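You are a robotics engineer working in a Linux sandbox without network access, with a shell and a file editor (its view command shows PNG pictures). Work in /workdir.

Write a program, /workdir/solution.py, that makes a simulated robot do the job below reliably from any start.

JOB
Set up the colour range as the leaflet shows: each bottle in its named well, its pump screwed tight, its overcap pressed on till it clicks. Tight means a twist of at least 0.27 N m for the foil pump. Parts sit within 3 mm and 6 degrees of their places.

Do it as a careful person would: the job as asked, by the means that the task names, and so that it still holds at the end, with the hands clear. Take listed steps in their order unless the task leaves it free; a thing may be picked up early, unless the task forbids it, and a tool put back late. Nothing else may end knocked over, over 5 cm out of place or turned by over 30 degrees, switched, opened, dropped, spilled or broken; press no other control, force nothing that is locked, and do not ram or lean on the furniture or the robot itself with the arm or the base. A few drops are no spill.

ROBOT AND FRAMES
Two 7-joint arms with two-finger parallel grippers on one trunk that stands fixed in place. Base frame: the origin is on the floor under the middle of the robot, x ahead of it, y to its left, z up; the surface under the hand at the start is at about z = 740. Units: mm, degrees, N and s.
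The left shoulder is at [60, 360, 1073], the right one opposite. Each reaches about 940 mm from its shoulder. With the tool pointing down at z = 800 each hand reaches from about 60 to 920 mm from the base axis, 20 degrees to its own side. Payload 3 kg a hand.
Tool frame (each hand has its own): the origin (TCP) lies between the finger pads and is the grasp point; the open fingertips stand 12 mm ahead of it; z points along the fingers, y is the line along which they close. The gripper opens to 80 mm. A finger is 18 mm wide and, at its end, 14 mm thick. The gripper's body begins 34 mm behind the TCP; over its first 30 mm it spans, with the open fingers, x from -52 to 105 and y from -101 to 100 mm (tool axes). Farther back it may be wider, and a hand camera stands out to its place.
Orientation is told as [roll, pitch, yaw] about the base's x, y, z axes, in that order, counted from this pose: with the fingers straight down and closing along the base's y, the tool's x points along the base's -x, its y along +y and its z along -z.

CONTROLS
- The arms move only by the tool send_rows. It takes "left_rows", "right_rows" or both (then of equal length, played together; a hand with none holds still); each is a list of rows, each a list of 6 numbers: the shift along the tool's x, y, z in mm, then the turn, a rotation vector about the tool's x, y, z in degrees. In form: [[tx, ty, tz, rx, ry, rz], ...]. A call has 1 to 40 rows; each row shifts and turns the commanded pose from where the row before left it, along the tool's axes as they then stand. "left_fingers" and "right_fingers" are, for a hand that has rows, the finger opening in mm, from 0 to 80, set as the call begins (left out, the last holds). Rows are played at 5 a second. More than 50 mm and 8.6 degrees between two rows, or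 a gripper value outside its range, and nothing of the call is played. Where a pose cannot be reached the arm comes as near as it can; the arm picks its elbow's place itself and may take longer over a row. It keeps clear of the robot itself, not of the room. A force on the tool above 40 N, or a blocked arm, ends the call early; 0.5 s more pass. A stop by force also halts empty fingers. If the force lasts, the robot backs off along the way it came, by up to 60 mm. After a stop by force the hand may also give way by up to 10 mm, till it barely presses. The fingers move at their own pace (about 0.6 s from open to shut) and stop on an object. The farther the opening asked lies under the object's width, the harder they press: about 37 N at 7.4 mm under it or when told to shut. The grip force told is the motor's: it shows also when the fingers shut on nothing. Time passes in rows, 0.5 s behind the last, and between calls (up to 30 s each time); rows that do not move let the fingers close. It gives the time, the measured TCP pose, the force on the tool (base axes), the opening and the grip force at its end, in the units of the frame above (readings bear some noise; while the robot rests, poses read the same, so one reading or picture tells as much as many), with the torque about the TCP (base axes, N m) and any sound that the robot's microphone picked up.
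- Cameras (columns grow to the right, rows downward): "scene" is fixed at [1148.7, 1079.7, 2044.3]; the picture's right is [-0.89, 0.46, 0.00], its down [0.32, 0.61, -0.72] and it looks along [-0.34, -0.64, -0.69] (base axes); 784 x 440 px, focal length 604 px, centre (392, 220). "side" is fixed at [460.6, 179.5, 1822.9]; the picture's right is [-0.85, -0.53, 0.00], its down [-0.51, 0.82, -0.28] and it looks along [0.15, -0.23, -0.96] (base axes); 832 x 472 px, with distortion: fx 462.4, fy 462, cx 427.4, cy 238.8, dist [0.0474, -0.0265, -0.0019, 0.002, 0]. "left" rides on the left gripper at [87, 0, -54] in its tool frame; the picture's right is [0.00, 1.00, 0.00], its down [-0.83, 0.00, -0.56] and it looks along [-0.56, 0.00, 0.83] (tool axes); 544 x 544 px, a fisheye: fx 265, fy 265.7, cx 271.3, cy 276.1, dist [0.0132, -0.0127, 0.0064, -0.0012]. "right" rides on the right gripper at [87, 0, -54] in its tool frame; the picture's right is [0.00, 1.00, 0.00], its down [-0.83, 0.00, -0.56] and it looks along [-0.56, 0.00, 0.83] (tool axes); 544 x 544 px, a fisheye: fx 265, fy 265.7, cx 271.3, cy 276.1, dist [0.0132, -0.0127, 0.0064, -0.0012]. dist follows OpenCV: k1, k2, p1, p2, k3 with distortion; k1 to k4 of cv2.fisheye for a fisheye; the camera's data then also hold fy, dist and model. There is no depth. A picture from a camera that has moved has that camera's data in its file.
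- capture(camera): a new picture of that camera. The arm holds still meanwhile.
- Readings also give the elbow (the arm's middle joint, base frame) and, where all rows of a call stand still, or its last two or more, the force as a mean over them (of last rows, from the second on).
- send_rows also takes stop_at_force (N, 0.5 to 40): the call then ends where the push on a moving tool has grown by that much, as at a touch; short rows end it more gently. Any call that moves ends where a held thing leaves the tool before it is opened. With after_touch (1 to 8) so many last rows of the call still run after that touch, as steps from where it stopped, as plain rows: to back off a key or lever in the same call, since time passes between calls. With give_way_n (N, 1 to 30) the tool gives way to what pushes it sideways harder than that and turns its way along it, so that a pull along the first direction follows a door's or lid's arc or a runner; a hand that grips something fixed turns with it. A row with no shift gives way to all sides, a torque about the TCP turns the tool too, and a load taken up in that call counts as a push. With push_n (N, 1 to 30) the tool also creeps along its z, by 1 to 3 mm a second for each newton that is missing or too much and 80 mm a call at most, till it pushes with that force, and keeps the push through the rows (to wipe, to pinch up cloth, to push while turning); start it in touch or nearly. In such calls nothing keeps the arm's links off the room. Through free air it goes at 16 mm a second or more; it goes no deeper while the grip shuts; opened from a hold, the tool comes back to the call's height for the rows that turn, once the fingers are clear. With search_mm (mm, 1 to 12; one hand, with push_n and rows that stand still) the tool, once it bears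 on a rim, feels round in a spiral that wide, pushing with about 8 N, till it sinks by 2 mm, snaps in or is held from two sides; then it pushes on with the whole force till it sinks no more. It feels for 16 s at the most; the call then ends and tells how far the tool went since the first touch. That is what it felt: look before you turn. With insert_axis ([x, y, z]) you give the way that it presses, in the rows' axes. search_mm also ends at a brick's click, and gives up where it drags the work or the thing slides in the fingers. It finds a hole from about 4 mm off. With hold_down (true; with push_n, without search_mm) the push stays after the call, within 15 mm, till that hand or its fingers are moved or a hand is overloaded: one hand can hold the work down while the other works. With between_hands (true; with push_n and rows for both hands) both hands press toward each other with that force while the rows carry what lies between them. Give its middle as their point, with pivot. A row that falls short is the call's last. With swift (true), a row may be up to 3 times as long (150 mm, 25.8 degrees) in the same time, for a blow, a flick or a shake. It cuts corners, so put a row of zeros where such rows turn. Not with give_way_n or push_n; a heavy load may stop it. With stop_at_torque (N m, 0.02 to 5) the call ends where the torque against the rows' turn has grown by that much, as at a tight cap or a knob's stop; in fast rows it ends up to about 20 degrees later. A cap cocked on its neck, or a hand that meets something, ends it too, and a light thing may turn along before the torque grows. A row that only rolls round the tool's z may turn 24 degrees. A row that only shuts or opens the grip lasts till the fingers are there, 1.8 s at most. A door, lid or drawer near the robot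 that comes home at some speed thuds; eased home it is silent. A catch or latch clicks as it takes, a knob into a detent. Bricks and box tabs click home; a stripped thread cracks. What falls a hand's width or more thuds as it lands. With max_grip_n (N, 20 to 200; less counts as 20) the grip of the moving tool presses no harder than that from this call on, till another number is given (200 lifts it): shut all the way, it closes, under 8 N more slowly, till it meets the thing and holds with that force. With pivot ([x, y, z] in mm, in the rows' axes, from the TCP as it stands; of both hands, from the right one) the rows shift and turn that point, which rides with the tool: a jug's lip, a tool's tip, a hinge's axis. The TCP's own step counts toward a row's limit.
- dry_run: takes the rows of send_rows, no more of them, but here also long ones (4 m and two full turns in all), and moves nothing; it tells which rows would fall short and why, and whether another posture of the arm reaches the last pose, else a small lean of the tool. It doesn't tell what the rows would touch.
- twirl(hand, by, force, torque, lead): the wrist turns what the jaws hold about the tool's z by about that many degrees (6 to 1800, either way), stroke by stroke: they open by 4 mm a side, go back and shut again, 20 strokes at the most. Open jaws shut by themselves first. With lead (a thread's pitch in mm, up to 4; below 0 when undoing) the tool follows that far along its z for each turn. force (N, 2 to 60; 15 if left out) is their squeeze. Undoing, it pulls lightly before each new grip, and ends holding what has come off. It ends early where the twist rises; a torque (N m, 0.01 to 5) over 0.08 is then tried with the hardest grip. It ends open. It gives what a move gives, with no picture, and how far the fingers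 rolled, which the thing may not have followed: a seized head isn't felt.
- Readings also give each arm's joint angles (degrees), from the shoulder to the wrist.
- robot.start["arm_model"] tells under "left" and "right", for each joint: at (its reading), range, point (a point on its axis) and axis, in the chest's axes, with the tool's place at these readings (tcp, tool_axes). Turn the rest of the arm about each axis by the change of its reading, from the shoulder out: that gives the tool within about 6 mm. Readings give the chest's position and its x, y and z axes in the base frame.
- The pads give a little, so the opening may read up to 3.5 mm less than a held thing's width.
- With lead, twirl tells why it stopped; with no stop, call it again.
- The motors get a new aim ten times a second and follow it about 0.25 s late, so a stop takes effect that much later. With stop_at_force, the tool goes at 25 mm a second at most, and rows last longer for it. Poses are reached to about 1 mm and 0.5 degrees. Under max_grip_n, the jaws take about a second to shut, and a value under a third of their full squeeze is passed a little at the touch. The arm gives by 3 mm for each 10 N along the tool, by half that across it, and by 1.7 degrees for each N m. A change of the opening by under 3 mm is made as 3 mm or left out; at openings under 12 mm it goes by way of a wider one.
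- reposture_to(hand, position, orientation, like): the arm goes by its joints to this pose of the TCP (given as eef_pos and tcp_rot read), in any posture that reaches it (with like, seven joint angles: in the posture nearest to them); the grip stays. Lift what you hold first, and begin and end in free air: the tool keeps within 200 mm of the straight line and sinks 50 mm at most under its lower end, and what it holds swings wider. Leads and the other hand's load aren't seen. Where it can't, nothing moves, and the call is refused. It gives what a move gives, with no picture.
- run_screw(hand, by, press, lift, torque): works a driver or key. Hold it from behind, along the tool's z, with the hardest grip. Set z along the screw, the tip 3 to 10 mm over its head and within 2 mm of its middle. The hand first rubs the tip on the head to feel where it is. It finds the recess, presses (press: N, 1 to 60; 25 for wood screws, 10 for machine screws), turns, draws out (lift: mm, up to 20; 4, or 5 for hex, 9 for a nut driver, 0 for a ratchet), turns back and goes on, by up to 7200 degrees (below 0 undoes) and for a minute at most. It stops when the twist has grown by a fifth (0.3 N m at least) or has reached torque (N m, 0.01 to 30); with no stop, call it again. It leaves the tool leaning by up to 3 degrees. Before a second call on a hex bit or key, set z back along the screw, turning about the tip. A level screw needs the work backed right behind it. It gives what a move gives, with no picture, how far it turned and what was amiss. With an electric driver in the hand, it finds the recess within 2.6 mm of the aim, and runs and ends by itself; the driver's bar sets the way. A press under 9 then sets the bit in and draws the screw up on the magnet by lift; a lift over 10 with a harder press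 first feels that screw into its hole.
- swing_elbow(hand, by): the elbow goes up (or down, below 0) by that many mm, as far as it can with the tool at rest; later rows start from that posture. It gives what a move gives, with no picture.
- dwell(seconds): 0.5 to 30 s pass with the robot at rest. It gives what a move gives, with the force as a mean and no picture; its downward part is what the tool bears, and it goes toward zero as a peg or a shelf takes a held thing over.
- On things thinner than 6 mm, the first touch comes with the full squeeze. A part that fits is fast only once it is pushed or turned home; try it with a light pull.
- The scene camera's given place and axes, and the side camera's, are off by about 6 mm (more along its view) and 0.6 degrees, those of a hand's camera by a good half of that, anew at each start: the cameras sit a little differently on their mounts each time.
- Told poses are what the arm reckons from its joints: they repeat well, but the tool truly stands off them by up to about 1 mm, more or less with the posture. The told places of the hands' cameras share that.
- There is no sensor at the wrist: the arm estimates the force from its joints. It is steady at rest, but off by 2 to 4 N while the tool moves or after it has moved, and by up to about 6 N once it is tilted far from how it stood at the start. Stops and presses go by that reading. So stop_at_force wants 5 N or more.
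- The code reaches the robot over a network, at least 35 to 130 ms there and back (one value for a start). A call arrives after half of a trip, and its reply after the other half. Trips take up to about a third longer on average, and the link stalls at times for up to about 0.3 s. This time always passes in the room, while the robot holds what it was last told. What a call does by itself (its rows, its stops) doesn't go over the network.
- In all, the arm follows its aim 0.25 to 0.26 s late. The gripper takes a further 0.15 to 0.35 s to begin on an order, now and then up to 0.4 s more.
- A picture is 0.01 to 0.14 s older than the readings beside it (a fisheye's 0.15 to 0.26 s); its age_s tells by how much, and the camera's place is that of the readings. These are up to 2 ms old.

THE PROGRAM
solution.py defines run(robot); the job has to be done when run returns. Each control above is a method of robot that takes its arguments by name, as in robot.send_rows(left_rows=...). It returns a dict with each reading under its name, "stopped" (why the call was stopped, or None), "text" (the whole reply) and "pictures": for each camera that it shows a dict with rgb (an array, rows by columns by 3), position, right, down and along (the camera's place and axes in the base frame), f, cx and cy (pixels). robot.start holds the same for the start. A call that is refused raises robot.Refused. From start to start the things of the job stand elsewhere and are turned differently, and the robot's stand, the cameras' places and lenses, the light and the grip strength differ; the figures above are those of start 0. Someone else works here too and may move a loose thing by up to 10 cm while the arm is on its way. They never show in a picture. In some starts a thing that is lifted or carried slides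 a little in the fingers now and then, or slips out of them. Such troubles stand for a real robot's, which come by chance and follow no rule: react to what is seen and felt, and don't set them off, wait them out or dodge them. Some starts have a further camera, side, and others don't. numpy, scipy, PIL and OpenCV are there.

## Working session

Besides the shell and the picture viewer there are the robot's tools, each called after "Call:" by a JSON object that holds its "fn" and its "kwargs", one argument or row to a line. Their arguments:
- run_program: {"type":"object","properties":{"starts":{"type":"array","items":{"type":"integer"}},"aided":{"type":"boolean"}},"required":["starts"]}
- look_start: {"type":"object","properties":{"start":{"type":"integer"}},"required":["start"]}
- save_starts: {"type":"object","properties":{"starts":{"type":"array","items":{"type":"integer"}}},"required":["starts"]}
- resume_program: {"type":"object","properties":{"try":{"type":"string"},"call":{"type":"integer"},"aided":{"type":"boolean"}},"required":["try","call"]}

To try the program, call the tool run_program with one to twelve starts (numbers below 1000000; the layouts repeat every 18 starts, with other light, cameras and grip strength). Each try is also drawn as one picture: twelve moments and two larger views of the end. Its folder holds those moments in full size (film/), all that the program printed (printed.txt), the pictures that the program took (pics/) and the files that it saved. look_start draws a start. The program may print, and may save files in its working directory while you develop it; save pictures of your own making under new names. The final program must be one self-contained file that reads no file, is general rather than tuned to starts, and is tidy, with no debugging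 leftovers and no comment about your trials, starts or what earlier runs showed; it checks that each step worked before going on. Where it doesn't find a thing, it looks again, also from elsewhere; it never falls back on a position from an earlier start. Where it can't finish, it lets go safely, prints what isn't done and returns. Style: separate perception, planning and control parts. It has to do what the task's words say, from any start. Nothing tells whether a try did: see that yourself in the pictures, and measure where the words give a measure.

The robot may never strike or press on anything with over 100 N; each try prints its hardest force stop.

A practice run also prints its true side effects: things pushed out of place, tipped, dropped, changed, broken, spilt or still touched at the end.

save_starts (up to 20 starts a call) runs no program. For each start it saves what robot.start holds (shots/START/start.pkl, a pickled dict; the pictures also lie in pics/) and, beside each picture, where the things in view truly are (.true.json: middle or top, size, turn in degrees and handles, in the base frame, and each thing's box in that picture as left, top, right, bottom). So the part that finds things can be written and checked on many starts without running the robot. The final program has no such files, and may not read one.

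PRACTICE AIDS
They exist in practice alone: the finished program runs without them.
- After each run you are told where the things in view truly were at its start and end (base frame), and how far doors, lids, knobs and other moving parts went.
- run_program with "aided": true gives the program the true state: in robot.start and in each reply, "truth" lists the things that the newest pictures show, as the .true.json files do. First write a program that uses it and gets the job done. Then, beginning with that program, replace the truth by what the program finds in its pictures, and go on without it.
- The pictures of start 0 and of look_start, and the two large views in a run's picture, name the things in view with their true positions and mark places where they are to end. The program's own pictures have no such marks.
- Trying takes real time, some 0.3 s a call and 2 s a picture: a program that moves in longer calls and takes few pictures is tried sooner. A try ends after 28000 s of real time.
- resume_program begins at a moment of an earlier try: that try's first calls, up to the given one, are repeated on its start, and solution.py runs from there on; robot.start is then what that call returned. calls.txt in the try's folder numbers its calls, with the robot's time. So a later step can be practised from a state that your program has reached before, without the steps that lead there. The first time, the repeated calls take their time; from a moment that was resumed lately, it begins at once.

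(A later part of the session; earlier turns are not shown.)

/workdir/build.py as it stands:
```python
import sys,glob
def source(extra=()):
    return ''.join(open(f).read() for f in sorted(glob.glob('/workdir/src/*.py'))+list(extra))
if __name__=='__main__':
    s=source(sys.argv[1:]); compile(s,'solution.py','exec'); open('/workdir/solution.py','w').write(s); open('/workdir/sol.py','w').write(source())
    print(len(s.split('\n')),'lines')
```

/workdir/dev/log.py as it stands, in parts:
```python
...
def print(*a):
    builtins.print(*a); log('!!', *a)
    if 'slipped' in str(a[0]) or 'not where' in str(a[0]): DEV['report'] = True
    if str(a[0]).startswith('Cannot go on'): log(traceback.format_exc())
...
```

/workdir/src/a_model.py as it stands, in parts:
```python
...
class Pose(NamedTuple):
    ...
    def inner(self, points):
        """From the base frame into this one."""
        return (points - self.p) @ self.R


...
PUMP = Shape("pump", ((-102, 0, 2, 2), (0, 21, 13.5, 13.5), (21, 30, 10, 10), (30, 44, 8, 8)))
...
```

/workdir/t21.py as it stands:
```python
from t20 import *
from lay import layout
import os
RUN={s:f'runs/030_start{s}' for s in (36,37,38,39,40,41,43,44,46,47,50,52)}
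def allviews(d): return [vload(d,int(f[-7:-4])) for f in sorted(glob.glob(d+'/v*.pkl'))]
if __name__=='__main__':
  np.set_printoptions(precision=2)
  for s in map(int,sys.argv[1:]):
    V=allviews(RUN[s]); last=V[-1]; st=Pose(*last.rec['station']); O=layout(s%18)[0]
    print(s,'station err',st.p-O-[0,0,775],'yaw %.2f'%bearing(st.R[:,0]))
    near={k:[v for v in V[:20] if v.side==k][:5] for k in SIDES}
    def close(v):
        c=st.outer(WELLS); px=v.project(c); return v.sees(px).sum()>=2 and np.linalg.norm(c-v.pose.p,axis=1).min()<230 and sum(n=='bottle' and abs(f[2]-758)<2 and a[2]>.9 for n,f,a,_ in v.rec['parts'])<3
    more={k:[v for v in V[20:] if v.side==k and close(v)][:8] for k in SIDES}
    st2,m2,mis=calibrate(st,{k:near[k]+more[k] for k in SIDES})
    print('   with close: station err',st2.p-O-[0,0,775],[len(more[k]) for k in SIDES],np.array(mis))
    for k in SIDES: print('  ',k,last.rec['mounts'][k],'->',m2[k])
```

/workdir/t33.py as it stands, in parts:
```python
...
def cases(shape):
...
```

```bash
cd /workdir; cat src/d_control.py; cat src/b4_looks.py; cat dev/log.py; cat jobsim.py | head -150
```

```text
# ======================================================================================
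# Control: moving one hand, and feeling with it
# ======================================================================================

class Link:
    """The robot, its latest readings, and the snaps that it has heard."""

    def __init__(self, robot):
        self.robot = robot
        self.readings = robot.start
        self.snaps = 0

    def call(self, control, **arguments):
        try:
            self.readings = getattr(self.robot, control)(**arguments)
        except self.robot.Refused as refusal:
            raise Trouble(f"{control} was refused: {refusal}") from refusal
        sounds = [line for line in self.readings["text"].splitlines() if line.startswith("heard")]
        self.snaps += any("snap" in line or "click" in line for line in sounds)
        return self.readings


def rows_through(places, turns):
    """One row for each step from pose to pose."""
    back = turns[:-1].inv()
    return np.c_[back.apply(np.diff(places, axis=0)), (back * turns[1:]).as_rotvec(degrees=True)].tolist()


def rows_along(path, step, sweep=7.5):
    """Rows that follow a path evenly, each at most so many mm and degrees long."""
    turns = Rotation.from_matrix(path.R)
    lengths = np.maximum(np.linalg.norm(np.diff(path.p, axis=0), axis=1) / step,
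                         np.degrees((turns[:-1].inv() * turns[1:]).magnitude()) / sweep)
    marks = np.r_[0, np.cumsum(lengths + 1e-6)]
    even = np.linspace(0, marks[-1], math.ceil(marks[-1]) + 1)
    places = np.stack([np.interp(even, marks, column) for column in path.p.T], 1)
    return rows_through(places, Slerp(marks, turns)(even))


def line(start, end):
    return Pose(np.array([start.p, end.p]), np.array([start.R, end.R]))


class Hand:
    """One arm with its gripper. It keeps count of its aim, the pose that the rows build on."""
    DOWNWARD = np.diag([-1.0, 1.0, -1.0])
    STILL = [0.0] * 6
    FAST, BRISK, LADEN, CAREFUL, GENTLE = 32.0, 22.0, 16.0, 12.0, 4.0    # mm a row
    TOUCH = 7.0
    STIFFNESS = 1.9     # N for each mm that the aim lies within something

    def __init__(self, link, side):
        self.link, self.side = link, side
        self.load = None    # what it holds, in the tool's frame
        self.aim = self.pose
        self.pressing = False

    def _reading(self, name):
        return self.link.readings[f"{self.side}_{name}"]

    @property
    def pose(self):
        R = Rotation.from_euler("xyz", self._reading("tcp_rot"), degrees=True).as_matrix() @ self.DOWNWARD
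        return Pose(np.array(self._reading("eef_pos"), float), R)

    @property
    def joints(self):
        return np.radians(self._reading("joint angles"))

    @property
    def width(self):
        return self._reading("width")

    @property
    def push(self):
        """How hard the tool pushes downward."""
        return self._reading("ft_force")[2]

    @property
    def squeezing(self):
        return self._reading("grip_force") > 6 and self.width > 8

    def play(self, rows, fingers=None, **options):
        """Plays rows and tells why they were stopped, if they were."""
        if fingers is not None:
            options[f"{self.side}_fingers"] = float(fingers)
        for first in range(0, len(rows), 40):
            some = rows[first:first + 40]
            stopped = self.link.call("send_rows", **{f"{self.side}_rows": some}, **options)["stopped"]
            self._move_aim(some, stopped)
            self.check_hold()
            if stopped:
                return stopped
        return None

    def _move_aim(self, rows, stopped):
        """The aim follows the rows. A stop sets it to the tool's pose, and in free air it drifts toward that."""
        (p, R), pose = self.aim, self.pose
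        for row in rows:
            p, R = p + R @ row[:3], R @ Rotation.from_rotvec(row[3:], degrees=True).as_matrix()
        share = 1.0 if stopped else 0.0 if self.pressing else 0.3 if np.linalg.norm(pose.p - p) < 6 else 1.0
        self.aim = Pose(p + share * (pose.p - p), Slerp([0, 1], Rotation.from_matrix([R, pose.R]))(share).as_matrix())

    def check_hold(self):
        if self.load is not None and not self.squeezing:
            raise Trouble(f"the {self.load} slipped out of the {self.side} hand")

    def rest(self, seconds=0.5):
        self.link.call("dwell", seconds=seconds)
        self.check_hold()

    def picture(self):
        """A picture of the hand's camera, taken at rest."""
        self.rest()
        return self.link.robot.capture(camera=self.side)["pictures"][self.side]

    def follow(self, path, step, fingers=None):
        """Goes along a path through free air."""
        stopped = self.play(rows_along(path, step), fingers)
        if stopped or np.linalg.norm(self.pose.p - path.p[-1]) > 8:
            raise Trouble(f"the {self.side} arm did not get through: {stopped}")

    def move(self, pose, step=CAREFUL, fingers=None):
        self.follow(line(self.aim, pose), step, fingers)

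    def can_follow(self, path, last):
        keep = np.unique(np.linspace(0, len(path.p) - 1, 30).round().astype(int))
        rows = rows_through(np.vstack([self.aim.p, path.p[keep], last.p]),
                            Rotation.from_matrix([self.aim.R, *path.R[keep], last.R]))
        return "fall short" not in self.link.robot.dry_run(**{f"{self.side}_rows": rows})["text"]

    def travel(self, path, step, fingers=None):
        """Straight up to the path's start, and along it."""
        if path.p[0, 2] - self.aim.p[2] > 1:
            self.move(path.at(0), self.BRISK)
        onward = Pose(np.vstack([self.aim.p, path.p[1:]]), np.vstack([self.aim.R[None], path.R[1:]]))
        self.follow(onward, step, fingers)

    def reposture(self, pose, q):
        angles = Rotation.from_matrix(pose.R @ self.DOWNWARD).as_euler("xyz", degrees=True)
        self.link.call("reposture_to", hand=self.side, position=pose.p.tolist(), orientation=angles.tolist(),
                       like=np.degrees(q).tolist())
        self.aim = self.pose
        self.check_hold()

    def shift(self, by, step=GENTLE, wait=0, **options):
        """Shifts the aim by a vector of the base frame, whatever the tool meets."""
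        return self.play(rows_along(line(self.aim, self.aim.shifted(by)), step) + [self.STILL] * wait, **options)

    def sink(self, point):
        """Goes down to a point, or till it touches; tells how far above the point it stays."""
        self.pressing = True
        for _ in range(5):
            before = self.pose.p[2]
            stopped = self.shift(point - self.aim.p, 5.0, wait=1, stop_at_force=self.TOUCH)
            short = self.pose.p[2] - point[2]
            if not stopped or short < 4.5 or before - self.pose.p[2] < 1:
                break
        self.ease()
        return short

    def ease(self):
        """Stops pressing."""
        lean = self.pose.p - self.aim.p
        if self.pressing and lean[2] > 1.5:
            self.shift(lean, 6.0)
        self.pressing = False

    def grasp(self, fit):
        """Closes the fingers, with each of the limits to their squeeze in turn; tells whether they hold what they should."""
        for limit in fit.squeezes:
            self.play([self.STILL] * 4, fingers=0, max_grip_n=limit)
            if not -3.5 < self.width - fit.width < 5:
                return False
        return self.width - fit.width < 2

    def open(self, opening):
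        self.load = None
        self.play([self.STILL] * 4, fingers=opening)

    def bear_down(self, spot, push, lowest):
        """Presses downward till the force reads that much, and keeps the tool over the spot meanwhile."""
        self.pressing = True
        for _ in range(7):
            lack, aside = push - self.push, (spot - self.pose.p) * [1, 1, 0]
            if -3 < lack < 1.5 and np.linalg.norm(aside) < 1.8:
                return
            if self.pose.p[2] < lowest or self.pose.p[2] - self.aim.p[2] > 32:
                raise Trouble(f"the {self.side} hand finds nothing firm to press on")
            self.shift(0.8 * aside - np.clip(lack / self.STIFFNESS, -4, 9) * UP, wait=1)

    def roll(self, angle, step, lead=0.0, **options):
        """Rolls the tool clockwise round its own axis, and advances it by the lead for each turn."""
        count = math.ceil(abs(angle) / step)
        return self.play([[0, 0, lead * angle / count / 360, 0, 0, angle / count]] * count, **options)

    def rub(self, pivot, swing, radius):
        """Presses lightly and spirals outward, swinging to and fro round the pivot so that friction drags nothing along.

        Tells how far the tool sank meanwhile.
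        """
        height, (low, high) = self.pose.p[2], swing
        self.pressing = True
        self.shift((height - 3.2 - self.aim.p[2]) * UP)
        upright = angle_between(self.aim.R[:, 2], -UP) < 2
        travelled = np.arange(41) * (18.0 if upright else 8.0) + high - 2 * low
        R = turn(-self.aim.R[:, 2] if upright else UP, low + np.abs(travelled % (2 * (high - low)) - (high - low)))
        out = radius * np.sqrt(np.linspace(0, 1, 41))
        places = pivot + R @ (self.aim.p - pivot) + out[:, None] * heading(out / radius * 950)
        self.play(rows_through(places, Rotation.from_matrix(R @ self.aim.R)))
        self.ease()
        return height - self.pose.p[2]


# Each bottle's look against the plinth's white: how milky it is, and how much redder than blue.
TINTS = {"black": (0.07, 0.05), "white": (0.62, 0.0), "blue": (0.26, -0.7), "amber": (0.06, 0.5), "clear": (0.36, 0.0)}


def white_point(world, views):
    spots = world.station.outer(grid([27], np.linspace(-155, 155, 15), [0]))
    pixels = [view.project(spots) for view in views]
    return np.median(np.vstack([view.sample(view.rgb, at)[view.sees(at)] for view, at in zip(views, pixels)]), 0)


def tint_misfit(bottle, views, white):
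    """How unlike each colour of the range the bottle looks."""
    colours = []
    for view in views:
        sideways = unit(np.cross(bottle.axis, bottle.middle - view.pose.p))
        pixels = view.project(bottle.point(np.linspace(10, 80, 8))[:, None] + np.outer([-9, -4, 4, 9], sideways))
        if np.linalg.norm(bottle.middle - view.pose.p) < 470:
            colours.append(view.sample(view.rgb, pixels)[view.sees(pixels)] / white)
    red, _, blue = np.vstack(colours).T
    milky = np.quantile(np.minimum(red, blue) - 1.5 * np.maximum(red - blue, 0), 0.35)
    redness = math.log(np.median(red) / np.median(blue))
    return np.array([(3 * (max(milky, 0.05) - m)) ** 2 + (2 * (redness - r)) ** 2 for m, r in map(TINTS.get, WELL_NAMES)])


def name_bottles(world):
    """Shares out the colours that are not yet in the wells among the loose bottles. Once all are named, the names stay."""
    bottles = world.all_loose(BOTTLE)
    free = [i for i, well in enumerate(world.wells) if not well.has(BOTTLE)]
    if bottles:
        for row, column in zip(*linear_sum_assignment([bottle.tints[free] for bottle in bottles])):
            bottles[row].colour = WELL_NAMES[free[column]]
            if not world.missing(BOTTLE):
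                bottles[row].tints = 100.0 * (np.array(WELL_NAMES) != bottles[row].colour)


def openness(cap, view):
    """How much more of the ground shows through an overcap's far end than through its two walls; and how far to trust it."""
    ray = cap.middle - view.pose.p
    onward = cap.axis * np.sign(dot(ray, cap.axis))
    sideways = unit(np.cross(onward, ray))
    below = np.cross(sideways, onward)
    below *= np.sign(dot(below, ray))
    spread = np.linspace(-7.5, 7.5, 11)[:, None, None]
    chord, depth = cap.middle + 13.5 * onward + spread * sideways, np.sqrt(10.3 ** 2 - spread ** 2) * below
    around = cap.middle + 11 * onward + 16 * heading(np.linspace(-110, 110, 24)) @ frame(ray, onward).T
    smooth = cv2.GaussianBlur(view.rgb.astype(np.float32), (0, 0), 0.7)
    mouth, wall, ground = (view.sample(smooth, view.project(points)) for points in (
        chord + depth * np.linspace(-0.3, 0.55, 4)[:, None], chord + depth - onward * np.linspace(2.5, 6, 4)[:, None], around))
    veil = np.median(wall, (0, 1)) - np.median(ground, 0)
    contrast = max(veil @ veil, 25.0 ** 2)
    clutter = np.ptp(np.quantile(ground @ veil, [0.1, 0.9])) / contrast
    return np.clip(np.median((wall - mouth).mean(1) @ veil) / contrast, -0.1, 0.4), 1 / (1 + clutter ** 2)


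def foot_is_open(cap, views):
    """Above 0 if a lying overcap's foot looks like its open end, below 0 if its top does."""
    vote = 0.0
    for view in views:
        ray = cap.middle - view.pose.p
        slant = dot(unit(ray), cap.axis)
        if 0.2 < abs(slant) < 0.62 and np.linalg.norm(ray) < 330 and view.sees(view.project(cap.hulls()[0])).all():
            share, trust = openness(cap, view)
            vote -= np.sign(slant) * trust * (share - 0.15)
    return vote


# ---------------- development aids (not part of the final file)
import pickle, json, time, traceback, builtins, functools
from PIL import Image
np.set_printoptions(precision=1, suppress=True, linewidth=220)
def log(*a):
    with open('log.txt', 'a') as f: f.write(' '.join(str(x) for x in a) + '\n')
DEV = {'n': 0, 'calls': 0, 'truth': None, 'stack': []}
SH = {'display bottle': BOTTLE, 'foil pump': PUMP, 'pump overcap': CAP}
def r1(x): return np.round(np.asarray(x, float), 1).tolist()
def near_truth(point, shape=None, T=None):
    T = [t for t in (T or DEV['truth'] or []) if t['name'] in SH and shape in (None, SH[t['name']])]
    return min(T, key=lambda t: np.linalg.norm(np.array(t['centre']) - point), default=None)
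def centre(part): return part.point((part.shape.top + part.shape.bottom) / 2 - 7 * (part.shape is PUMP))
def versus(part):
    t = near_truth(centre(part), part.shape)
    return '' if t is None else f"true-err {r1(centre(part) - t['centre'])} tilt {t['tilt']} yaw {t['yaw']}"
_call = Link.call
def _logged(self, control, **kw):
    r = _call(self, control, **kw); DEV['calls'] += 1
    DEV['truth'] = r.get('truth') or DEV['truth']
    side = kw.get('hand') or ('left' if 'left_rows' in kw else 'right' if 'right_rows' in kw else None)
    known = ('time', 'left_', 'right_', 'chest', 'left j', 'right j')
    extra = [x[:150] for x in r['text'].split('\n') if x and not x.startswith(known + ('stops so far',))]
    if side:
        opts = {k.split('_')[-1]: v for k, v in kw.items() if not k.endswith('rows') and k not in ('hand', 'position', 'orientation', 'like')}
        hand = DEV['job'].arms.hands[side]; more = ''
        if hand.load is not None: more = versus(hand.load.carried_by(hand.pose))
        elif 'screw' in DEV['stack'] and DEV['truth']:
            p, b = near_truth(hand.pose.p - 55 * UP, PUMP), near_truth(hand.pose.p - 65 * UP, BOTTLE)
            if p and b: more = f"pump {p['centre']} bottle {b['centre'][:2]} yaw {b['yaw']} tilt {b['tilt']} rel {(b['yaw'] - p['yaw']) % 360}"
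        log('  ', DEV['calls'], side[0], control if control != 'send_rows' else len(kw[side + '_rows']), opts or '', 't', r['time'], 'p', r[side + '_eef_pos'], 'r', np.array(r[side + '_tcp_rot']).round(), 'q7', round(r[side + '_joint angles'][6]),
            'F', r[side + '_ft_force'], 'Tz', r[side + '_torque'][2], 'w', r[side + '_width'], 'g', r[side + '_grip_force'], more, extra or '')
    elif extra: log('  ', DEV['calls'], control, extra)
    return r
Link.call = _logged
def _saved(self):
    if DEV['n'] >= DEV.get('budget', 330): raise KeyError('picture budget spent')
    self.rest(); r = self.link.robot.capture(camera=self.side); p = r['pictures'][self.side]; DEV['n'] += 1; DEV['calls'] += 1
    DEV['truth'] = r.get('truth') or DEV['truth']; job = DEV['job']
    rec = {k: v for k, v in p.items() if k != 'rgb'}
    rec.update(side=self.side, tool=tuple(self.pose), width=self.width, truth=DEV['truth'], mounts=job.eyes.mounts, station=job.world and tuple(job.world.station),
               load=self.load and (self.load.shape.name, self.load.foot, self.load.axis), tag=tuple(DEV['stack']), call=DEV['calls'],
               parts=job.world and [(q.shape.name, q.foot.copy(), q.axis.copy(), q.colour) for q in job.world.parts])
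    pickle.dump(rec, open(f"v{DEV['n']:03d}.pkl", 'wb')); Image.fromarray(p['rgb']).save(f"v{DEV['n']:03d}.png")
    log('   pic', DEV['n'], self.side)
    return p
Hand.picture = _saved
_can = Hand.can_follow
def _can_logged(self, path, last):
    ok = _can(self, path, last); DEV['calls'] += 1
    if not ok: log('   dry run falls short', self.side, r1(last.p))
    return ok
Hand.can_follow = _can_logged
def brief(x):
    if isinstance(x, Part): return f"{x}@{r1(x.middle)}ax{np.round(x.axis, 2).tolist()}"
    if isinstance(x, Transfer):
        g = x.grip.held; return f"T({brief(x.part)} -> {r1(x.goal.middle)} {x.pick.side} phi {np.degrees(np.arctan2(g.axis[0], -g.axis[2])) if abs(g.axis[1]) < .5 else 999:.0f} cost {x.cost:.1f})"
    if isinstance(x, Well): return x.name
    if isinstance(x, Shape): return x.name
    if isinstance(x, Exception): return repr(x)
    return ''
def traced(cls, *names):
    for name in names:
        def wrap(f, name=name):
            @functools.wraps(f)
            def g(self, *a, **k):
                log('>' * (len(DEV['stack']) + 1), name, *filter(None, map(brief, a))); DEV['stack'].append(name)
                try: return f(self, *a, **k)
                finally: DEV['stack'].pop()
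            return g
        setattr(cls, name, wrap(getattr(cls, name)))
traced(Job, 'stand_bottle', 'fit_pump', 'fit_cap', 'lay_aside')
traced(Skills, 'pick', 'put_down', 'insert', 'work_in', 'let_stand', 'screw', 'press')
traced(Eyes, 'survey', 'orient', 'search_near', 'inspect')
_note = Eyes.note
def _noted(self, *a):
    DEV['stack'].append('note')
    try: return _note(self, *a)
    finally: DEV['stack'].pop()
Eyes.note = _noted
traced(Handling, 'refuge')
_stack = refit_stack
def refit_stack(well, views, others, floor):
    s, q = _stack(well, views, others, floor); b = well.parts[0]
    log('   stack', well.name, len(well.parts), 'moved', r1(s[:2]), 'q %.2f' % q, versus(replace(b, foot=b.foot + s))); return s, q
_held = refit_held
def refit_held(held, views):
    h, g = _held(held, views); tool = views[-1].tool
    log('   held', held.shape.name, 'gain %.2f' % g, 'moved', r1(centre(h) - centre(held)), 'swung %.1f' % angle_between(h.axis, held.axis), 'before', versus(held.carried_by(tool)), 'after', versus(h.carried_by(tool))[:28]); return h, g
_fit = Eyes.fit
def _fit_logged(self, part, views, reach):
    t = _fit(self, part, views, reach); f = t.part
    if t.proof > 0.02 or DEV['stack'][-1:] != ['note']: log('   refit', brief(f), 'moved', r1(f.middle - part.middle), 'q %.2f proof %.2f' % (t.certainty, t.proof), versus(f))
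    return t
Eyes.fit = _fit_logged
_find = find_parts
def find_parts(world, shape, lying, views, area):
    found = _find(world, shape, lying, views, area); log('   find', shape.name, lying, len(views), [(r1(t.part.middle[:2]), round(float(t.proof), 2)) for t in distinct(found)[:world.missing(shape) + 2]]); return found
_open = foot_is_open
def foot_is_open(cap, views):
    v = _open(cap, views); t = near_truth(cap.middle, CAP)
    log('   vote %.2f' % v, len(views), '' if t is None else 'truth says %+d' % -np.sign(heading(t['yaw']) @ cap.axis)); return v
def print(*a):
    builtins.print(*a); log('!!', *a)
    if 'slipped' in str(a[0]) or 'not where' in str(a[0]): DEV['report'] = True
    if str(a[0]).startswith('Cannot go on'): log(traceback.format_exc())
_elbow = Planner.elbow_up
def _elbow_logged(self, side, pose, now):
    q = _elbow(self, side, pose, now)
    if q is not None: log('   elbow_up', side, np.degrees(now).round(), '->', np.degrees(q).round())
    return q
Planner.elbow_up = _elbow_logged
_leaf = locate_leaflet
def locate_leaflet(station, views):
    l = _leaf(station, views); log('   station', r1(station.p), 'leaflet', l and (r1(station.inner(l.p)), r1(bearing(l.R[:, 0])))); return l
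_above = Arms.go_above
def _above_logged(self, stop, opening=None):
    h = _above(self, stop, opening); log('   above', h.side, 'q', np.degrees(h.joints).round(), 'elbow', h._reading('elbow'), 'cost %.1f' % stop.cost); return h
Arms.go_above = _above_logged
_init = Job.__init__
def _init_logged(self, robot): DEV['job'] = self; DEV['truth'] = robot.start.get('truth'); _init(self, robot)
Job.__init__ = _init_logged
_run = run
def run(robot):
    t0 = time.time()
    try: _run(robot)
    except Exception: log(traceback.format_exc()); builtins.print('crashed', traceback.format_exc()[-300:])
    log('end; real', round(time.time() - t0), 'pics', DEV['n'], 'calls', DEV['calls'])
_near = Eyes.search_near
def _near_logged(self, point):
    try: return _near(self, point)
    finally:
        for t in DEV['truth'] or []:
            if t['name'] in SH and all(np.linalg.norm(centre(p) - t['centre']) > 6 for p in self.world.parts if p.shape is SH[t['name']]):
                log('!! UNFOUND', t['name'], t['centre'], 'local', r1(self.world.station.inner(np.array(t['centre']))), 'tilt', t['tilt'], 'yaw', t['yaw'], t['foot_top_z'])
Eyes.search_near = _near_logged
_add = World.add
def _add_logged(self, part):
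    if 'survey' not in DEV['stack']: log('!! found', brief(part), 'local', r1(self.station.inner(part.middle)), versus(part))
    return _add(self, part)
World.add = _add_logged
"""kinematic dry run of the whole job: planning + routes + code paths, no pictures"""
import sol,sys,time,pickle,traceback,copy
from sol import *
import t13
import warnings; warnings.simplefilter('ignore'); np.set_printoptions(precision=1,suppress=True,linewidth=200)
LEAF=pickle.load(open('leaflets.pkl','rb'))
class Fake:
    class Refused(Exception): pass
    def __init__(s):
        s.start=dict(t13.start); s.r=dict(s.start); s.r['text']=''; s.r['stopped']=None; s.ch={k:Chain(s.start,k) for k in SIDES}; s.rows=0; s.calls=0; s.bad=0
        for c in s.ch.values(): c.low=c.low-c.MARGIN; c.high=c.high+c.MARGIN
        s.pose={k:Pose(np.array(s.r[k+'_eef_pos']),Rotation.from_euler('xyz',s.r[k+'_tcp_rot'],degrees=True).as_matrix()@Hand.DOWNWARD) for k in SIDES}
    def setp(s,k,p,R,q):
        s.pose[k]=Pose(p,R); s.r=dict(s.r); s.r[k+'_eef_pos']=p.tolist(); s.r[k+'_tcp_rot']=Rotation.from_matrix(R@Hand.DOWNWARD).as_euler('xyz',degrees=True).tolist(); s.r[k+'_joint angles']=np.degrees(q).tolist()
    def send_rows(s,**kw):
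        k='left' if 'left_rows' in kw else 'right'; p,R=s.pose[k]; q=np.radians(s.r[k+'_joint angles']); s.calls+=1
        for row in kw[k+'_rows']:
            row=np.array(row); assert np.linalg.norm(row[:3])<=50 and np.linalg.norm(row[3:])<=(24 if abs(row[:5]).max()<1e-9 or abs(row[3:5]).max()<1e-9 else 8.6),row
            p,R=p+R@row[:3],R@Rotation.from_rotvec(row[3:],degrees=True).as_matrix(); s.rows+=1
            if abs(row).max()>0:
                qq,m=s.ch[k]._descend(Pose(p[None],R[None]),q[None],6,False); q=qq[0]
                if m[0]>3: s.bad+=1
        s.setp(k,p,R,q); s.r['stopped']='torque' if 'stop_at_torque' in kw else None
        if k+'_fingers' in kw: s.r[k+'_width']=kw[k+'_fingers']; s.r[k+'_grip_force']=0
        return s.r
    def dwell(s,**kw): return s.r
    def dry_run(s,**kw): return {'text':''}
    def reposture_to(s,hand,position,orientation,like):
        s.setp(hand,np.array(position),Rotation.from_euler('xyz',orientation,degrees=True).as_matrix()@Hand.DOWNWARD,np.radians(like)); OUT.append('RP'); return s.r
OUT=[]
def sink(self,point):
    self.shift(point-self.aim.p); return 3.0 if sys._getframe(1).f_code.co_name in('lower','press','put_down') else 0.
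Hand.sink=sink
def grasp(self,fit):
    r=self.link.readings; r[self.side+'_width']=fit.width; r[self.side+'_grip_force']=20; return True
Hand.grasp=grasp
def bear(self,*a): self.link.snaps+=1
Hand.bear_down=bear
Eyes.view=lambda s,h:1; Eyes.confirm=lambda *a:None; Eyes.measure=lambda *a:True; Eyes.check_grip=lambda *a:None
sol.foot_is_open=lambda c,v:1.0 if len(v)>1 else 0.
_pick=Skills.pick
def pick(self,t):
    OUT.append(f"{t.part.shape.name[0]}{'*' if 'lay_aside' in [f.name for f in traceback.extract_stack()] else ''}[{t13.show(t).replace('phi ','').replace('cost ','').split(' pick')[0]}]"); return _pick(self,t)
Skills.pick=pick
sol.print=lambda *a:OUT.append('!!'+str(a[0]))
for s in map(int,sys.argv[1:]):
    OUT.clear(); t0=time.time(); f=Fake(); job=Job(f); w=t13.world_of(s)
    l=LEAF.get(s) if isinstance(LEAF,dict) else LEAF[s]
    w.leaflet=Pose(*l) if l is not None else Pose(w.station.outer([140.,0,-29.5]),np.eye(3))
    for p in w.loose: p.oriented=p.shape is not CAP
    job.eyes.get_bearings=lambda: setattr(job.arms,'world',w)
    try: job.work(); job.finish()
    except Exception: traceback.print_exc()
    print(s,' '.join(OUT),'rows',f.rows,'calls',f.calls,'bad',f.bad,'t',round(time.time()-t0),flush=True)
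```

```bash
cd /workdir; cat t33.py; cat t32.py; cat t20.py; cat dev/drop.py; cat ed.py; ls runs | tail -50 | tr '\n' ' '
```

```text
from t21 import *
import re
def cases(shape):
    out=[]
    for d in sorted(glob.glob('runs/03[0-9]_start*')+glob.glob('runs/04[0-9]_start*')):
        if not os.path.exists(d+'/log.txt'): continue
        L=open(d+'/log.txt').read().split('\n'); seen=[]
        for i,l in enumerate(L):
            if l.startswith('> search_near') or l.startswith('!! DROP'):
                ns=[int(x.split()[1]) for x in L[i:i+60] if x.startswith('   pic')][:4] if l[0]=='>' else list(range(int(l.split()[-2]),int(l.split()[-1])+1))
                if len(ns)<4: continue
                r=pickle.load(open(f'{d}/v{ns[-1]:03d}.pkl','rb'))
                P=[Part({s.name:s for s in SHAPES}[n],f,a,c) for n,f,a,c in r['parts'] if n!='blob']
                cen=lambda p:p.point((p.shape.top+p.shape.bottom)/2-7*(p.shape is PUMP))
                for t in r['truth'] or []:
                    if SH.get(t['name']) is shape and t['centre'][2]>700 and all(np.linalg.norm(cen(p)-t['centre'])>6 for p in P if p.shape is shape) and all(np.linalg.norm(np.subtract(t['centre'],s))>6 for s in seen):
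                        seen.append(t['centre']); out.append((d,ns,t,P,Pose(*r['station'])))
    return out
cen=lambda p:p.point((p.shape.top+p.shape.bottom)/2-7*(p.shape is PUMP))
def setup(c):
    d,ns,t,P,st=c; V=[vload(d,n) for n in ns]; w=World(st); w.loose=list(P)
    m=re.search(r'leaflet \(\[(.*?)\], (.*?)\)',open(d+'/log.txt').read()); w.leaflet=Pose(st.outer(np.array(eval(m.group(1)))),turn(UP,float(m.group(2))))
    x,y,_=st.inner(np.mean([v.pose.p for v in V],0)); return V,w,Box(x-220,x+260,y-240,y+240,0)
if __name__=='__main__':
  C=cases(PUMP); k,m=int(sys.argv[1]),int(sys.argv[2])
  for i,c in list(enumerate(C))[k::m]:
    V,w,A=setup(c); t=c[2]; t0=time.time()
    S=white_spots(w,V,A); rank=[j for j,s in enumerate(S) if abs(np.linalg.norm(s-t['centre'])-69)<9 and abs(s[2]-t['centre'][2]-69*np.cos(np.radians(t['tilt'])))<9][:3]
    F=distinct(find_leaning_pumps(w,V,A)); t1=time.time(); G=distinct(find_parts(w,PUMP,True,V,A))
    sh=lambda F:' '.join(f"{f.proof:.2f}/{np.linalg.norm(cen(f.part)-t['centre']):.0f}/{angle_between(f.part.axis,UP):.0f}" for f in F[:3])
    print(i,c[0][5:],c[4].inner(np.array(t['centre'])).round(),t['tilt'],'rank',rank,'| lean',sh(F),'| lying',sh(G),'| %.0f %.0f'%(t1-t0,time.time()-t1),flush=True)
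import glob,re,numpy as np,sys
rows=[]
for f in sorted(sum((glob.glob(f'runs/{b}_start*/log.txt') for b in sys.argv[1:]),[])):
    L=open(f).read().split('\n')
    for i,l in enumerate(L):
        if l.startswith('!! found'):
            pos=l.split('@')[1].split(']')[0]; name=l.split('@')[0].split()[-1]
            pr=[float(re.search(r'proof ([\d.]+)',x).group(1)) for x in L[max(0,i-40):i] if 'refit' in x and pos in x]
            e=np.linalg.norm(eval(re.search(r'true-err (\[.*?\])',l).group(1))); loc=eval(re.search(r'local (\[.*?\])',l).group(1))
            rows.append((name,e>6,pr[-1] if pr else -1,f[-10:-8],np.round(loc).astype(int).tolist(),round(e)))
for r in sorted(rows): print(*r,end=' | ')
from data import *
import sys
def vload(d,n):
    f=f'{d}/v{n:03d}.pkl'; r=pickle.load(open(f,'rb')); r['rgb']=np.array(Image.open(f[:-4]+'.png'))
    load=r['load'] and Part({s.name:s for s in SHAPES}[r['load'][0]],r['load'][1],r['load'][2])
    v=View(r,Pose(*r['tool']),r['width'],load); v.pose=v.mounted(r['mounts'][r['side']]); v.rec=r; v.tag=r['tag']; v.side=r['side']; v.load=load; return v
def believed(v): return [Part({s.name:s for s in SHAPES}[n],f,a,c) for n,f,a,c in v.rec['parts']]
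if __name__=='__main__':
    d='runs/030_start46'; ims=[]
    for n,shape,half in ((104,CAP,30),(105,CAP,30),(37,BOTTLE,80),(38,BOTTLE,80)):
        v=vload(d,n); t=nearest(v,shape); print(v.rec['mounts'][v.side]); ims.append(overlay(v,t,half,400,3 if half<50 else 6))
    v=vload(d,106); t=v.loads[0]; ims.append(overlay(v,t,30)); 
    v=vload(d,107); t=nearest(v,PUMP); ims.append(overlay(v,t,45)); 
    ims.append(cv2.resize(vload(d,105).rgb,(400,400))); ims.append(cv2.resize(vload(d,38).rgb,(400,400)))
    sheet(ims,4)


# ---------------- fault injection: lets parts fall on their way, to practise finding them again
DEV['budget'] = 520
_play, _pick_plain = Hand.play, Skills.pick
def _pick_drop(self, transfer):
    rng = DEV.setdefault('rng', np.random.default_rng(int(abs(self.arms.link.robot.start['left_eef_pos'][0]) * 10)))
    done = DEV.setdefault('dropped', Counter()); shape = transfer.part.shape
    DEV['drop'] = None
    if rng.random() < 0.45 and done[shape] < 3:
        DEV['drop'] = int(rng.integers(3, 27)); done[shape] += 1
    return _pick_plain(self, transfer)
Skills.pick = _pick_drop
def _play_drop(self, rows, fingers=None, **options):
    if self.load is not None and DEV.get('drop') is not None and not options:
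        k = DEV['drop']
        if k < len(rows):
            DEV['drop'] = None
            if k: _play(self, rows[:k], fingers)
            log('!! INJECT', self.load.shape.name, r1(DEV['job'].world.station.inner(self.load.carried_by(self.pose).middle)))
            _play(self, rows[k:k + 3] + [self.STILL], self.width + 14)
            raise Trouble('slipped (injected)')
        DEV['drop'] -= len(rows)
    return _play(self, rows, fingers, **options)
Hand.play = _play_drop
def sub(path, old, new):
    s = open(path).read()
    assert s.count(old) == 1, (path, old[:70], s.count(old))
    open(path, 'w').write(s.replace(old, new))
def between(path, first, after, new):
    s = open(path).read()
    a = s.index(first); b = s.index(after, a) if after else len(s)
    open(path, 'w').write(s[:a] + new + s[b:])
019_start19 019_start20 019_start21 019_start22 019_start23 019_start24 019_start25 019_start26 020_start7 021_start4 022_start7 023_start7 024_start7 025_start7 026_start7 027_start7 028_start0 028_start4 028_start7 029_start7 030_start36 030_start37 030_start38 030_start39 030_start40 030_start41 030_start43 030_start44 030_start46 030_start47 030_start50 030_start52 031_start56 031_start58 031_start61 031_start63 031_start66 031_start69 032_start72 032_start73 032_start74 032_start75 032_start76 032_start77 032_start78 032_start79 032_start80 032_start81 032_start82 032_start83 
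```

```bash
cd /workdir; python build.py >/dev/null; (timeout 550 python jobsim.py 0 1 4 5 10 11 > o1.txt 2>&1 &) ; timeout 550 python jobsim.py 14 16 2 7 8 17 > o2.txt 2>&1; sleep 20; cat o1.txt o2.txt | sed -E 's/\[[^]]*\]//g' | cut -c1-200
```

```text
0 o* b b b b b p p p p RP p RP o RP o o o o* o RP !!The colour range is set up. rows 2715 calls 387 bad 0 t 31
1 b b b b b* b RP p p RP p p p RP o o o o o* o RP !!The colour range is set up. rows 2911 calls 394 bad 0 t 30
4 b b b b b p p p RP p p o o o* o o* o RP o* o !!The colour range is set up. rows 2799 calls 396 bad 0 t 42
5 b b b b* b b RP RP p p RP p p p o o RP o o o* o !!The colour range is set up. rows 2918 calls 392 bad 0 t 31
10 b b b b b p p RP p p p o o o RP o o* o RP !!The colour range is set up. rows 2686 calls 376 bad 0 t 26
11 b b b b b p p p p RP p o o o* o o* o RP o !!The colour range is set up. rows 2725 calls 392 bad 0 t 36
14 o* b b b b b* b p p p p RP p o RP o RP o o RP o !!The colour range is set up. rows 2769 calls 392 bad 0 t 29
16 b b b b b* b p p p RP p p o o* o RP o* o RP o* o RP o* o RP !!The colour range is set up. rows 3110 calls 423 bad 0 t 57
2 o* b b b b b p p p p RP p o RP o RP o o o !!The colour range is set up. rows 2652 calls 376 bad 0 t 24
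7 o* b b b b b p p p p RP p o o o* o RP o* o o* o RP !!The colour range is set up. rows 2967 calls 412 bad 0 t 56
8 o* o* b b b b b p p p p p RP o o o RP o o RP !!The colour range is set up. rows 2795 calls 391 bad 0 t 29
17 b b b b b p p RP p p p RP o RP o RP o RP o RP o* o RP RP !!The colour range is set up. rows 2706 calls 378 bad 0 t 29
```

```bash
cd /workdir; cat t21.py | head -20; cat data.py; grep -h "> inspect" runs/03*/log.txt | awk '{print $3,$4}' | sed 's/@.*//' | sort | uniq -c; cat src/b1_view.py | sed -n 1,110p
```

```text
from t20 import *
from lay import layout
import os
RUN={s:f'runs/030_start{s}' for s in (36,37,38,39,40,41,43,44,46,47,50,52)}
def allviews(d): return [vload(d,int(f[-7:-4])) for f in sorted(glob.glob(d+'/v*.pkl'))]
if __name__=='__main__':
  np.set_printoptions(precision=2)
  for s in map(int,sys.argv[1:]):
    V=allviews(RUN[s]); last=V[-1]; st=Pose(*last.rec['station']); O=layout(s%18)[0]
    print(s,'station err',st.p-O-[0,0,775],'yaw %.2f'%bearing(st.R[:,0]))
    near={k:[v for v in V[:20] if v.side==k][:5] for k in SIDES}
    def close(v):
        c=st.outer(WELLS); px=v.project(c); return v.sees(px).sum()>=2 and np.linalg.norm(c-v.pose.p,axis=1).min()<230 and sum(n=='bottle' and abs(f[2]-758)<2 and a[2]>.9 for n,f,a,_ in v.rec['parts'])<3
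    more={k:[v for v in V[20:] if v.side==k and close(v)][:8] for k in SIDES}
    st2,m2,mis=calibrate(st,{k:near[k]+more[k] for k in SIDES})
    print('   with close: station err',st2.p-O-[0,0,775],[len(more[k]) for k in SIDES],np.array(mis))
    for k in SIDES: print('  ',k,last.rec['mounts'][k],'->',m2[k])
from sol import *
import pickle,glob,time
from PIL import Image
np.set_printoptions(precision=1,suppress=True,linewidth=200)
SH={'display bottle':BOTTLE,'foil pump':PUMP,'pump overcap':CAP}
def truth_parts(T):
    out=[];nb=0
    for t in T:
        shape=SH.get(t['name'])
        if shape is None: continue
        c=np.array(t['centre'],float)+[0,0,.5]; axis=UP.copy() if t['tilt']<45 else -heading(t['yaw']) if shape is CAP else heading(90.*round(t['yaw']/90)%180*-1+90+(t['yaw']+45)%90-45)
        out.append(Part(shape,c-axis*(-36 if shape is PUMP else shape.top/2),axis))
        if shape is BOTTLE: out[-1].colour=WELL_NAMES[nb%5]; nb+=1
    return out
def loadview(f,mounts=None):
    r=pickle.load(open(f,'rb')); r['rgb']=np.array(Image.open(f[:-4]+'.png')); v=View(r,Pose(*r['tool']),r['width'])
    v.pose=v.mounted((mounts or r['mounts'])[r['side']]); v.rec=r; v.tag=r['tag']; v.side=r['side']; return v
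def load(d):
    cal=pickle.load(open(d+'/cal.pkl','rb')); V=[loadview(f,cal['mounts']) for f in sorted(glob.glob(d+'/v*.pkl'))]
    return World(Pose(*cal['station'])),V,truth_parts(cal['truth'])
def crop(v,P,half=26,n=130,up=None):
    """virtual pinhole view looking at P; half-width in mm at P"""
    z=unit(P-v.pose.p); R=frame(z,np.cross(z,UP if up is None else up)); g=np.linspace(-half,half,n)
    X,Y=np.meshgrid(g,g); pts=P+X[...,None]*R[:,0]+Y[...,None]*R[:,1]
    uv=v.project(pts).astype(np.float32); return cv2.remap(v.rgb,uv,None,cv2.INTER_CUBIC)
def sheet(ims,cols,f='v/a.png'):
    ims=list(ims)+[ims[0]*0]*(-len(ims)%cols)
    Image.fromarray(np.vstack([np.hstack(ims[i:i+cols]) for i in range(0,len(ims),cols)]).astype(np.uint8)).save(f)
RUNS=sorted(glob.glob('runs/019_start*'))
def overlay(v,part,half=80,n=400,spacing=3,gain=1.5,centre=None,up=None):
    P=part.middle if centre is None else centre
    z=unit(P-v.pose.p); R=frame(z,np.cross(z,UP if up is None else up)); im=crop(v,P,half,n,up).astype(float); im=np.clip((im-np.median(im))*gain+110,0,255).astype(np.uint8)
    pts,_,w=contour(part,v.pose.p,spacing); w=w[None]; q=(pts-v.pose.p)@R; q=q[:,:2]/q[:,2:]*np.linalg.norm(P-v.pose.p)
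    for (x,y),k in zip((q+half)/(2*half)*(n-1),w[0]):
        if k>0.05: cv2.circle(im,(int(round(x)),int(round(y))),1,(255,0,0) if k>0.7 else (0,255,0),-1)
    return im
def tparts(T):
    """true parts; axis from tilt/yaw only for upright or lying ones"""
    out=[]
    for t in T:
        shape=SH.get(t['name'])
        if shape is None: continue
        c=np.array(t['centre'],float); z=t['foot_top_z']
        if t['tilt']<20:
            foot=np.array([c[0],c[1],c[2]+{BOTTLE:-62,PUMP:36,CAP:-14}[shape]]); p=Part(shape,foot)
        else: p=truth_parts([t])[0]
        p.t=t; out.append(p)
    return out
def views(d,nums): return [loadview(f'{d}/v{n:03d}.pkl') for n in nums]
def nearest(v,shape,P=None):
    P=v.tool.p if P is None else P
    return min((p for p in tparts(v.rec['truth']) if p.shape is shape),key=lambda p:np.linalg.norm(p.middle[:2]-P[:2]))
     26 bottle
    101 overcap
     32 pump


# ======================================================================================
# Perception: pictures, the station, the cameras' mounts, and the parts
# ======================================================================================

class View:
    """A picture with its camera. Of a hand's camera, it also knows what the hand itself hides."""

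    def __init__(self, picture, tool=None, opening=80.0, load=None):
        self.rgb = np.ascontiguousarray(picture["rgb"])
        axes = np.array([picture["right"], picture["down"], picture["along"]], float).T
        self.told = Pose(np.array(picture["position"], float), Rotation.from_matrix(axes).as_matrix())
        self.pose = self.told
        self.tool, self.opening = tool, opening
        self.loads = [] if load is None else [load.carried_by(tool)]
        self.focal = np.array([picture["f"], picture.get("fy", picture["f"])])
        self.centre = np.array([picture["cx"], picture["cy"]])
        self.fisheye = picture.get("model") == "fisheye"
        self.distortion = np.array(picture.get("dist", np.zeros(5)), float)
        self.valid = self._unhidden(opening)
        self._edges = {}

    def mounted(self, error):
        """The camera's pose, given how it is shifted (mm) and turned (degrees) on its mount."""
        return Pose(self.told.outer(error[:3]), self.told.R @ Rotation.from_rotvec(error[3:], degrees=True).as_matrix())

    def from_tool(self):
        """The same view, told in the tool's frame, with nothing held in the way."""
        view = copy.copy(self)
        view.pose, view.loads = Pose(self.tool.inner(self.pose.p), self.tool.R.T @ self.pose.R), []
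        return view

    def project(self, points, pose=None):
        local = (self.pose if pose is None else pose).inner(points)
        x, y, z, k = local[..., 0], local[..., 1], local[..., 2], self.distortion
        if self.fisheye:
            off_axis = np.hypot(x, y) + 1e-9
            angle = np.arctan2(off_axis, z)
            square = np.minimum(angle * angle, 2.5)
            scale = angle * (1 + square * (k[0] + square * (k[1] + square * (k[2] + square * k[3])))) / off_axis
        else:
            z = np.maximum(z, 1.0)
            square = np.minimum((x * x + y * y) / (z * z), 1.5)
            scale = (1 + square * (k[0] + square * k[1])) / z
        return np.stack([x * scale, y * scale], -1) * self.focal + self.centre

    def _unhidden(self, opening):
        valid = np.full(self.rgb.shape[:2], 1, np.uint8)
        if self.fisheye:
            rim = ndimage.binary_opening(self.rgb.max(2) < 6, iterations=2, border_value=1)
            rows, columns = np.indices(valid.shape)
            valid[rim & (np.hypot(columns - self.centre[0], rows - self.centre[1]) > 270)] = 0
            valid = cv2.erode(valid, np.ones((9, 9), np.uint8))
        if self.tool is not None:
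            for block in finger_blocks(opening):
                corners = self.project(self.tool.outer(grid(*block)))
                cv2.fillConvexPoly(valid, cv2.convexHull(corners.astype(np.int32)), 0)
            palm = self.project(self.tool.outer(grid([20], np.linspace(-200, 200, 41), [-33])))
            cv2.fillPoly(valid, [np.vstack([palm, [[900, 900], [-400, 900]]]).astype(np.int32)], 0)
            valid = cv2.erode(valid, np.ones((11, 11), np.uint8))
        valid[[0, -1]] = 0
        valid[:, [0, -1]] = 0
        return valid

    def sees(self, pixels):
        cells = np.rint(pixels).astype(np.intp)
        height, width = self.valid.shape
        return self.valid[np.clip(cells[..., 1], 0, height - 1), np.clip(cells[..., 0], 0, width - 1)] > 0

    @staticmethod
    def sample(image, pixels):
        """The image's values at pixel places of any shape."""
        flat = pixels.reshape(-1, 2).astype(np.float32)
        block = np.zeros((-(-len(flat) // 1024) * 1024, 2), np.float32)
        block[:len(flat)] = flat
        values = cv2.remap(image, block.reshape(-1, 1024, 2), None, cv2.INTER_LINEAR, borderMode=cv2.BORDER_REPLICATE)
        return values.reshape(-1, *image.shape[2:])[:len(flat)].reshape(*pixels.shape[:-1], *image.shape[2:])

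    def grey(self, blur=0.7):
        return cv2.GaussianBlur(self.rgb.astype(np.float32).mean(2), (0, 0), blur)

    def edges(self, blur):
        """Each pixel's edge as a vector at twice its normal's angle; its length is up to 1, faint or strong."""
        if blur not in self._edges:
            smooth = cv2.GaussianBlur(np.sqrt(self.rgb.astype(np.float32) + 12), (0, 0), blur)
            dx, dy = cv2.Scharr(smooth, -1, 1, 0), cv2.Scharr(smooth, -1, 0, 1)
            doubled = np.stack([(dx * dx - dy * dy).sum(2), (2 * dx * dy).sum(2)], -1)
            strength = np.sqrt(np.linalg.norm(doubled, axis=-1)) + 1e-6
            grain = np.quantile(strength[self.valid > 0], 0.3)
            nearby = cv2.GaussianBlur(cv2.dilate(strength, np.ones((5, 5), np.uint8)), (0, 0), 1.0)
            self._edges[blur] = doubled / (strength * (np.maximum(nearby, strength) + 4 * grain))[..., None]
        return self._edges[blur]

    def support(self, points, tangents, blur):
        """How well the picture shows an edge along each tangent (-1 to 1), and which points it can see."""
        pixels = self.project(points)
        along = self.project(points + tangents) - pixels
        edge = self.sample(self.edges(blur), pixels)
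        x, y = along[..., 0], along[..., 1]
        return (edge[..., 0] * (y * y - x * x) - edge[..., 1] * 2 * x * y) / (x * x + y * y + 1e-9), self.sees(pixels)


def plinth_pattern(yaw, cell):
    """The plinth's top as seen from above: bright, with dark wells, on a dark mat."""
    x, y = np.meshgrid(np.arange(-140, 141, cell), np.arange(-196, 197, cell), indexing="ij")
    local = np.stack([x, y, np.zeros_like(x)], -1) @ turn(UP, yaw)
    in_well = (np.linalg.norm(local[..., None, :] - WELLS, axis=-1) < WELL_RADIUS).any(-1)
    return (PLINTH.holds(local) & ~in_well).astype(np.float32), PLINTH.holds(local, 14).astype(np.float32)
```

```bash
cd /workdir; cat > t35.py <<'E'
from t33 import *
for i,c in enumerate(cases(PUMP)):
    t=c[2]; print(i,c[0][5:],c[1][0],c[4].inner(np.array(t['centre'])).round(),'tilt',t['tilt'],'yaw',t['yaw'],t['foot_top_z'])
E
python t35.py; grep -n "> inspect.* pump\|> inspect pump" runs/03*/log.txt | cut -c6-120 | head -40
```

```text
0 031_start56 165 [-118. -195.   54.] tilt 0 yaw -90.0 [763.0, 895.0]
1 031_start56 204 [-118. -345.   54.] tilt 0 yaw -90.0 [763.0, 895.0]
2 031_start58 71 [-103. -188.   75.] tilt 47 yaw -86.0 [791.0, 910.0]
3 031_start58 174 [-122. -246.   54.] tilt 0 yaw -90.0 [763.0, 895.0]
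4 031_start58 189 [-126. -212.   59.] tilt 20 yaw -86.0 [766.0, 903.0]
5 031_start58 189 [ -61. -150.  -11.] tilt 90 yaw 23.0 [747.0, 781.0]
6 031_start61 61 [ 36. -93.  15.] tilt 90 yaw 94.0 [770.0, 809.0]
7 031_start61 82 [-119. -346.   54.] tilt 0 yaw -90.0 [763.0, 895.0]
8 031_start63 84 [-1. 70. 76.] tilt 1 yaw -38.0 [784.0, 917.0]
9 031_start63 107 [21. 83. 15.] tilt 90 yaw 86.0 [770.0, 809.0]
10 031_start63 119 [-184.  133.  -11.] tilt 90 yaw -84.0 [746.0, 782.0]
11 031_start66 84 [-210.  158.  -11.] tilt 90 yaw -103.0 [745.0, 783.0]
12 031_start66 202 [-111. -155.   -3.] tilt 99 yaw 96.0 [744.0, 801.0]
13 031_start66 214 [-101. -354.   76.] tilt 47 yaw -109.0 [794.0, 908.0]
14 031_start69 99 [ 3. 64. 70.] tilt 6 yaw -75.0 [778.0, 912.0]
15 031_start69 119 [ 1. 64. 60.] tilt 0 yaw -84.0 [769.0, 901.0]
16 032_start72 51 [ -72. -119.  -11.] tilt 90 yaw 10.0 [746.0, 782.0]
17 032_start73 61 [-118. -296.   54.] tilt 0 yaw -90.0 [763.0, 895.0]
18 032_start74 53 [  -0. -128.   60.] tilt 0 yaw -120.0 [769.0, 901.0]
19 032_start76 68 [  3. -68.  70.] tilt 8 yaw -44.0 [777.0, 912.0]
20 032_start76 74 [-123. -398.   54.] tilt 0 yaw -85.0 [763.0, 895.0]
21 032_start80 72 [-118. -396.   54.] tilt 0 yaw -90.0 [763.0, 895.0]
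22 032_start80 78 [-121. -181.    3.] tilt 105 yaw -95.0 [745.0, 811.0]
23 032_start80 84 [ -75. -272.   40.] tilt 6 yaw -91.0 [748.0, 882.0]
031_start56/log.txt:832:>>> inspect pump@[637.2, -225.0, 887.0]ax[0.0, 0.0, 1.0]
031_start56/log.txt:1317:>>> inspect pump@[637.0, -375.6, 887.0]ax[0.0, 0.0, 1.0]
031_start58/log.txt:456:>>> inspect pump@[409.4, -474.9, 753.5]ax[-1.0, 0.03, 0.0]
031_start58/log.txt:509:>>> inspect pump@[409.4, -474.9, 753.5]ax[-1.0, 0.03, 0.0]
031_start58/log.txt:597:>>> inspect pump@[580.4, -198.0, 763.5]ax[-0.99, 0.14, 0.0]
031_start58/log.txt:754:>>> inspect pump@[534.5, -276.5, 887.0]ax[0.0, 0.0, 1.0]
031_start58/log.txt:885:>>> inspect pump@[538.2, -226.8, 887.0]ax[0.0, 0.0, 1.0]
031_start58/log.txt:898:>>> inspect pump@[570.8, -126.7, 763.5]ax[-0.42, 0.91, 0.0]
031_start58/log.txt:2030:>>> inspect pump@[654.4, 38.4, 903.5]ax[0.0, 0.0, 1.0]
031_start61/log.txt:71:>>> inspect pump@[486.8, -425.2, 887.0]ax[0.0, 0.0, 1.0]
031_start61/log.txt:337:>>> inspect pump@[583.6, -125.9, 788.5]ax[-1.0, -0.06, 0.0]
031_start61/log.txt:577:>>> inspect pump@[487.3, -375.6, 887.0]ax[0.0, 0.0, 1.0]
031_start61/log.txt:623:>>> inspect pump@[487.1, -376.2, 887.0]ax[0.0, 0.0, 1.0]
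031_start63/log.txt:484:>>> inspect pump@[653.7, -128.8, 893.5]ax[0.0, 0.0, 1.0]
031_start63/log.txt:535:>>> inspect pump@[657.9, -61.1, 903.5]ax[0.0, 0.0, 1.0]
031_start63/log.txt:582:>>> inspect pump@[653.4, -199.3, 903.5]ax[0.0, 0.0, 1.0]
031_start63/log.txt:599:>>> inspect pump@[617.5, -42.1, 788.5]ax[-1.0, 0.06, 0.0]
031_start63/log.txt:906:>>> inspect pump@[407.4, 317.8, 753.5]ax[-1.0, 0.05, 0.0]
031_start63/log.txt:962:>>> inspect pump@[407.4, 317.8, 753.5]ax[-1.0, 0.05, 0.0]
031_start66/log.txt:546:>>> inspect pump@[408.8, -479.1, 753.5]ax[-1.0, 0.0, 0.0]
031_start66/log.txt:602:>>> inspect pump@[408.8, -479.1, 753.5]ax[-1.0, 0.0, 0.0]
031_start66/log.txt:662:>>> inspect pump@[409.2, -479.2, 753.5]ax[-1.0, -0.0, 0.0]
031_start66/log.txt:753:>>> inspect pump@[408.9, -473.7, 753.5]ax[-1.0, -0.0, 0.0]
031_start66/log.txt:809:>>> inspect pump@[408.9, -473.7, 753.5]ax[-1.0, -0.0, 0.0]
031_start66/log.txt:866:>>> inspect pump@[408.9, -476.2, 753.5]ax[-1.0, 0.03, 0.0]
031_start66/log.txt:1235:>>> inspect pump@[501.4, 114.6, 763.5]ax[0.98, -0.21, 0.0]
031_start69/log.txt:601:>>> inspect pump@[701.9, 34.3, 903.5]ax[0.0, 0.0, 1.0]
031_start69/log.txt:812:>>> inspect pump@[704.9, 34.8, 893.5]ax[0.0, 0.0, 1.0]
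032_start75/log.txt:71:>>> inspect pump@[487.0, -425.4, 887.0]ax[0.0, 0.0, 1.0]
032_start76/log.txt:84:>>> inspect pump@[536.8, -426.2, 887.0]ax[0.0, 0.0, 1.0]
032_start80/log.txt:71:>>> inspect pump@[487.1, -375.9, 887.0]ax[0.0, 0.0, 1.0]
032_start80/log.txt:149:>>> inspect pump@[487.1, -325.5, 887.0]ax[0.0, 0.0, 1.0]
```

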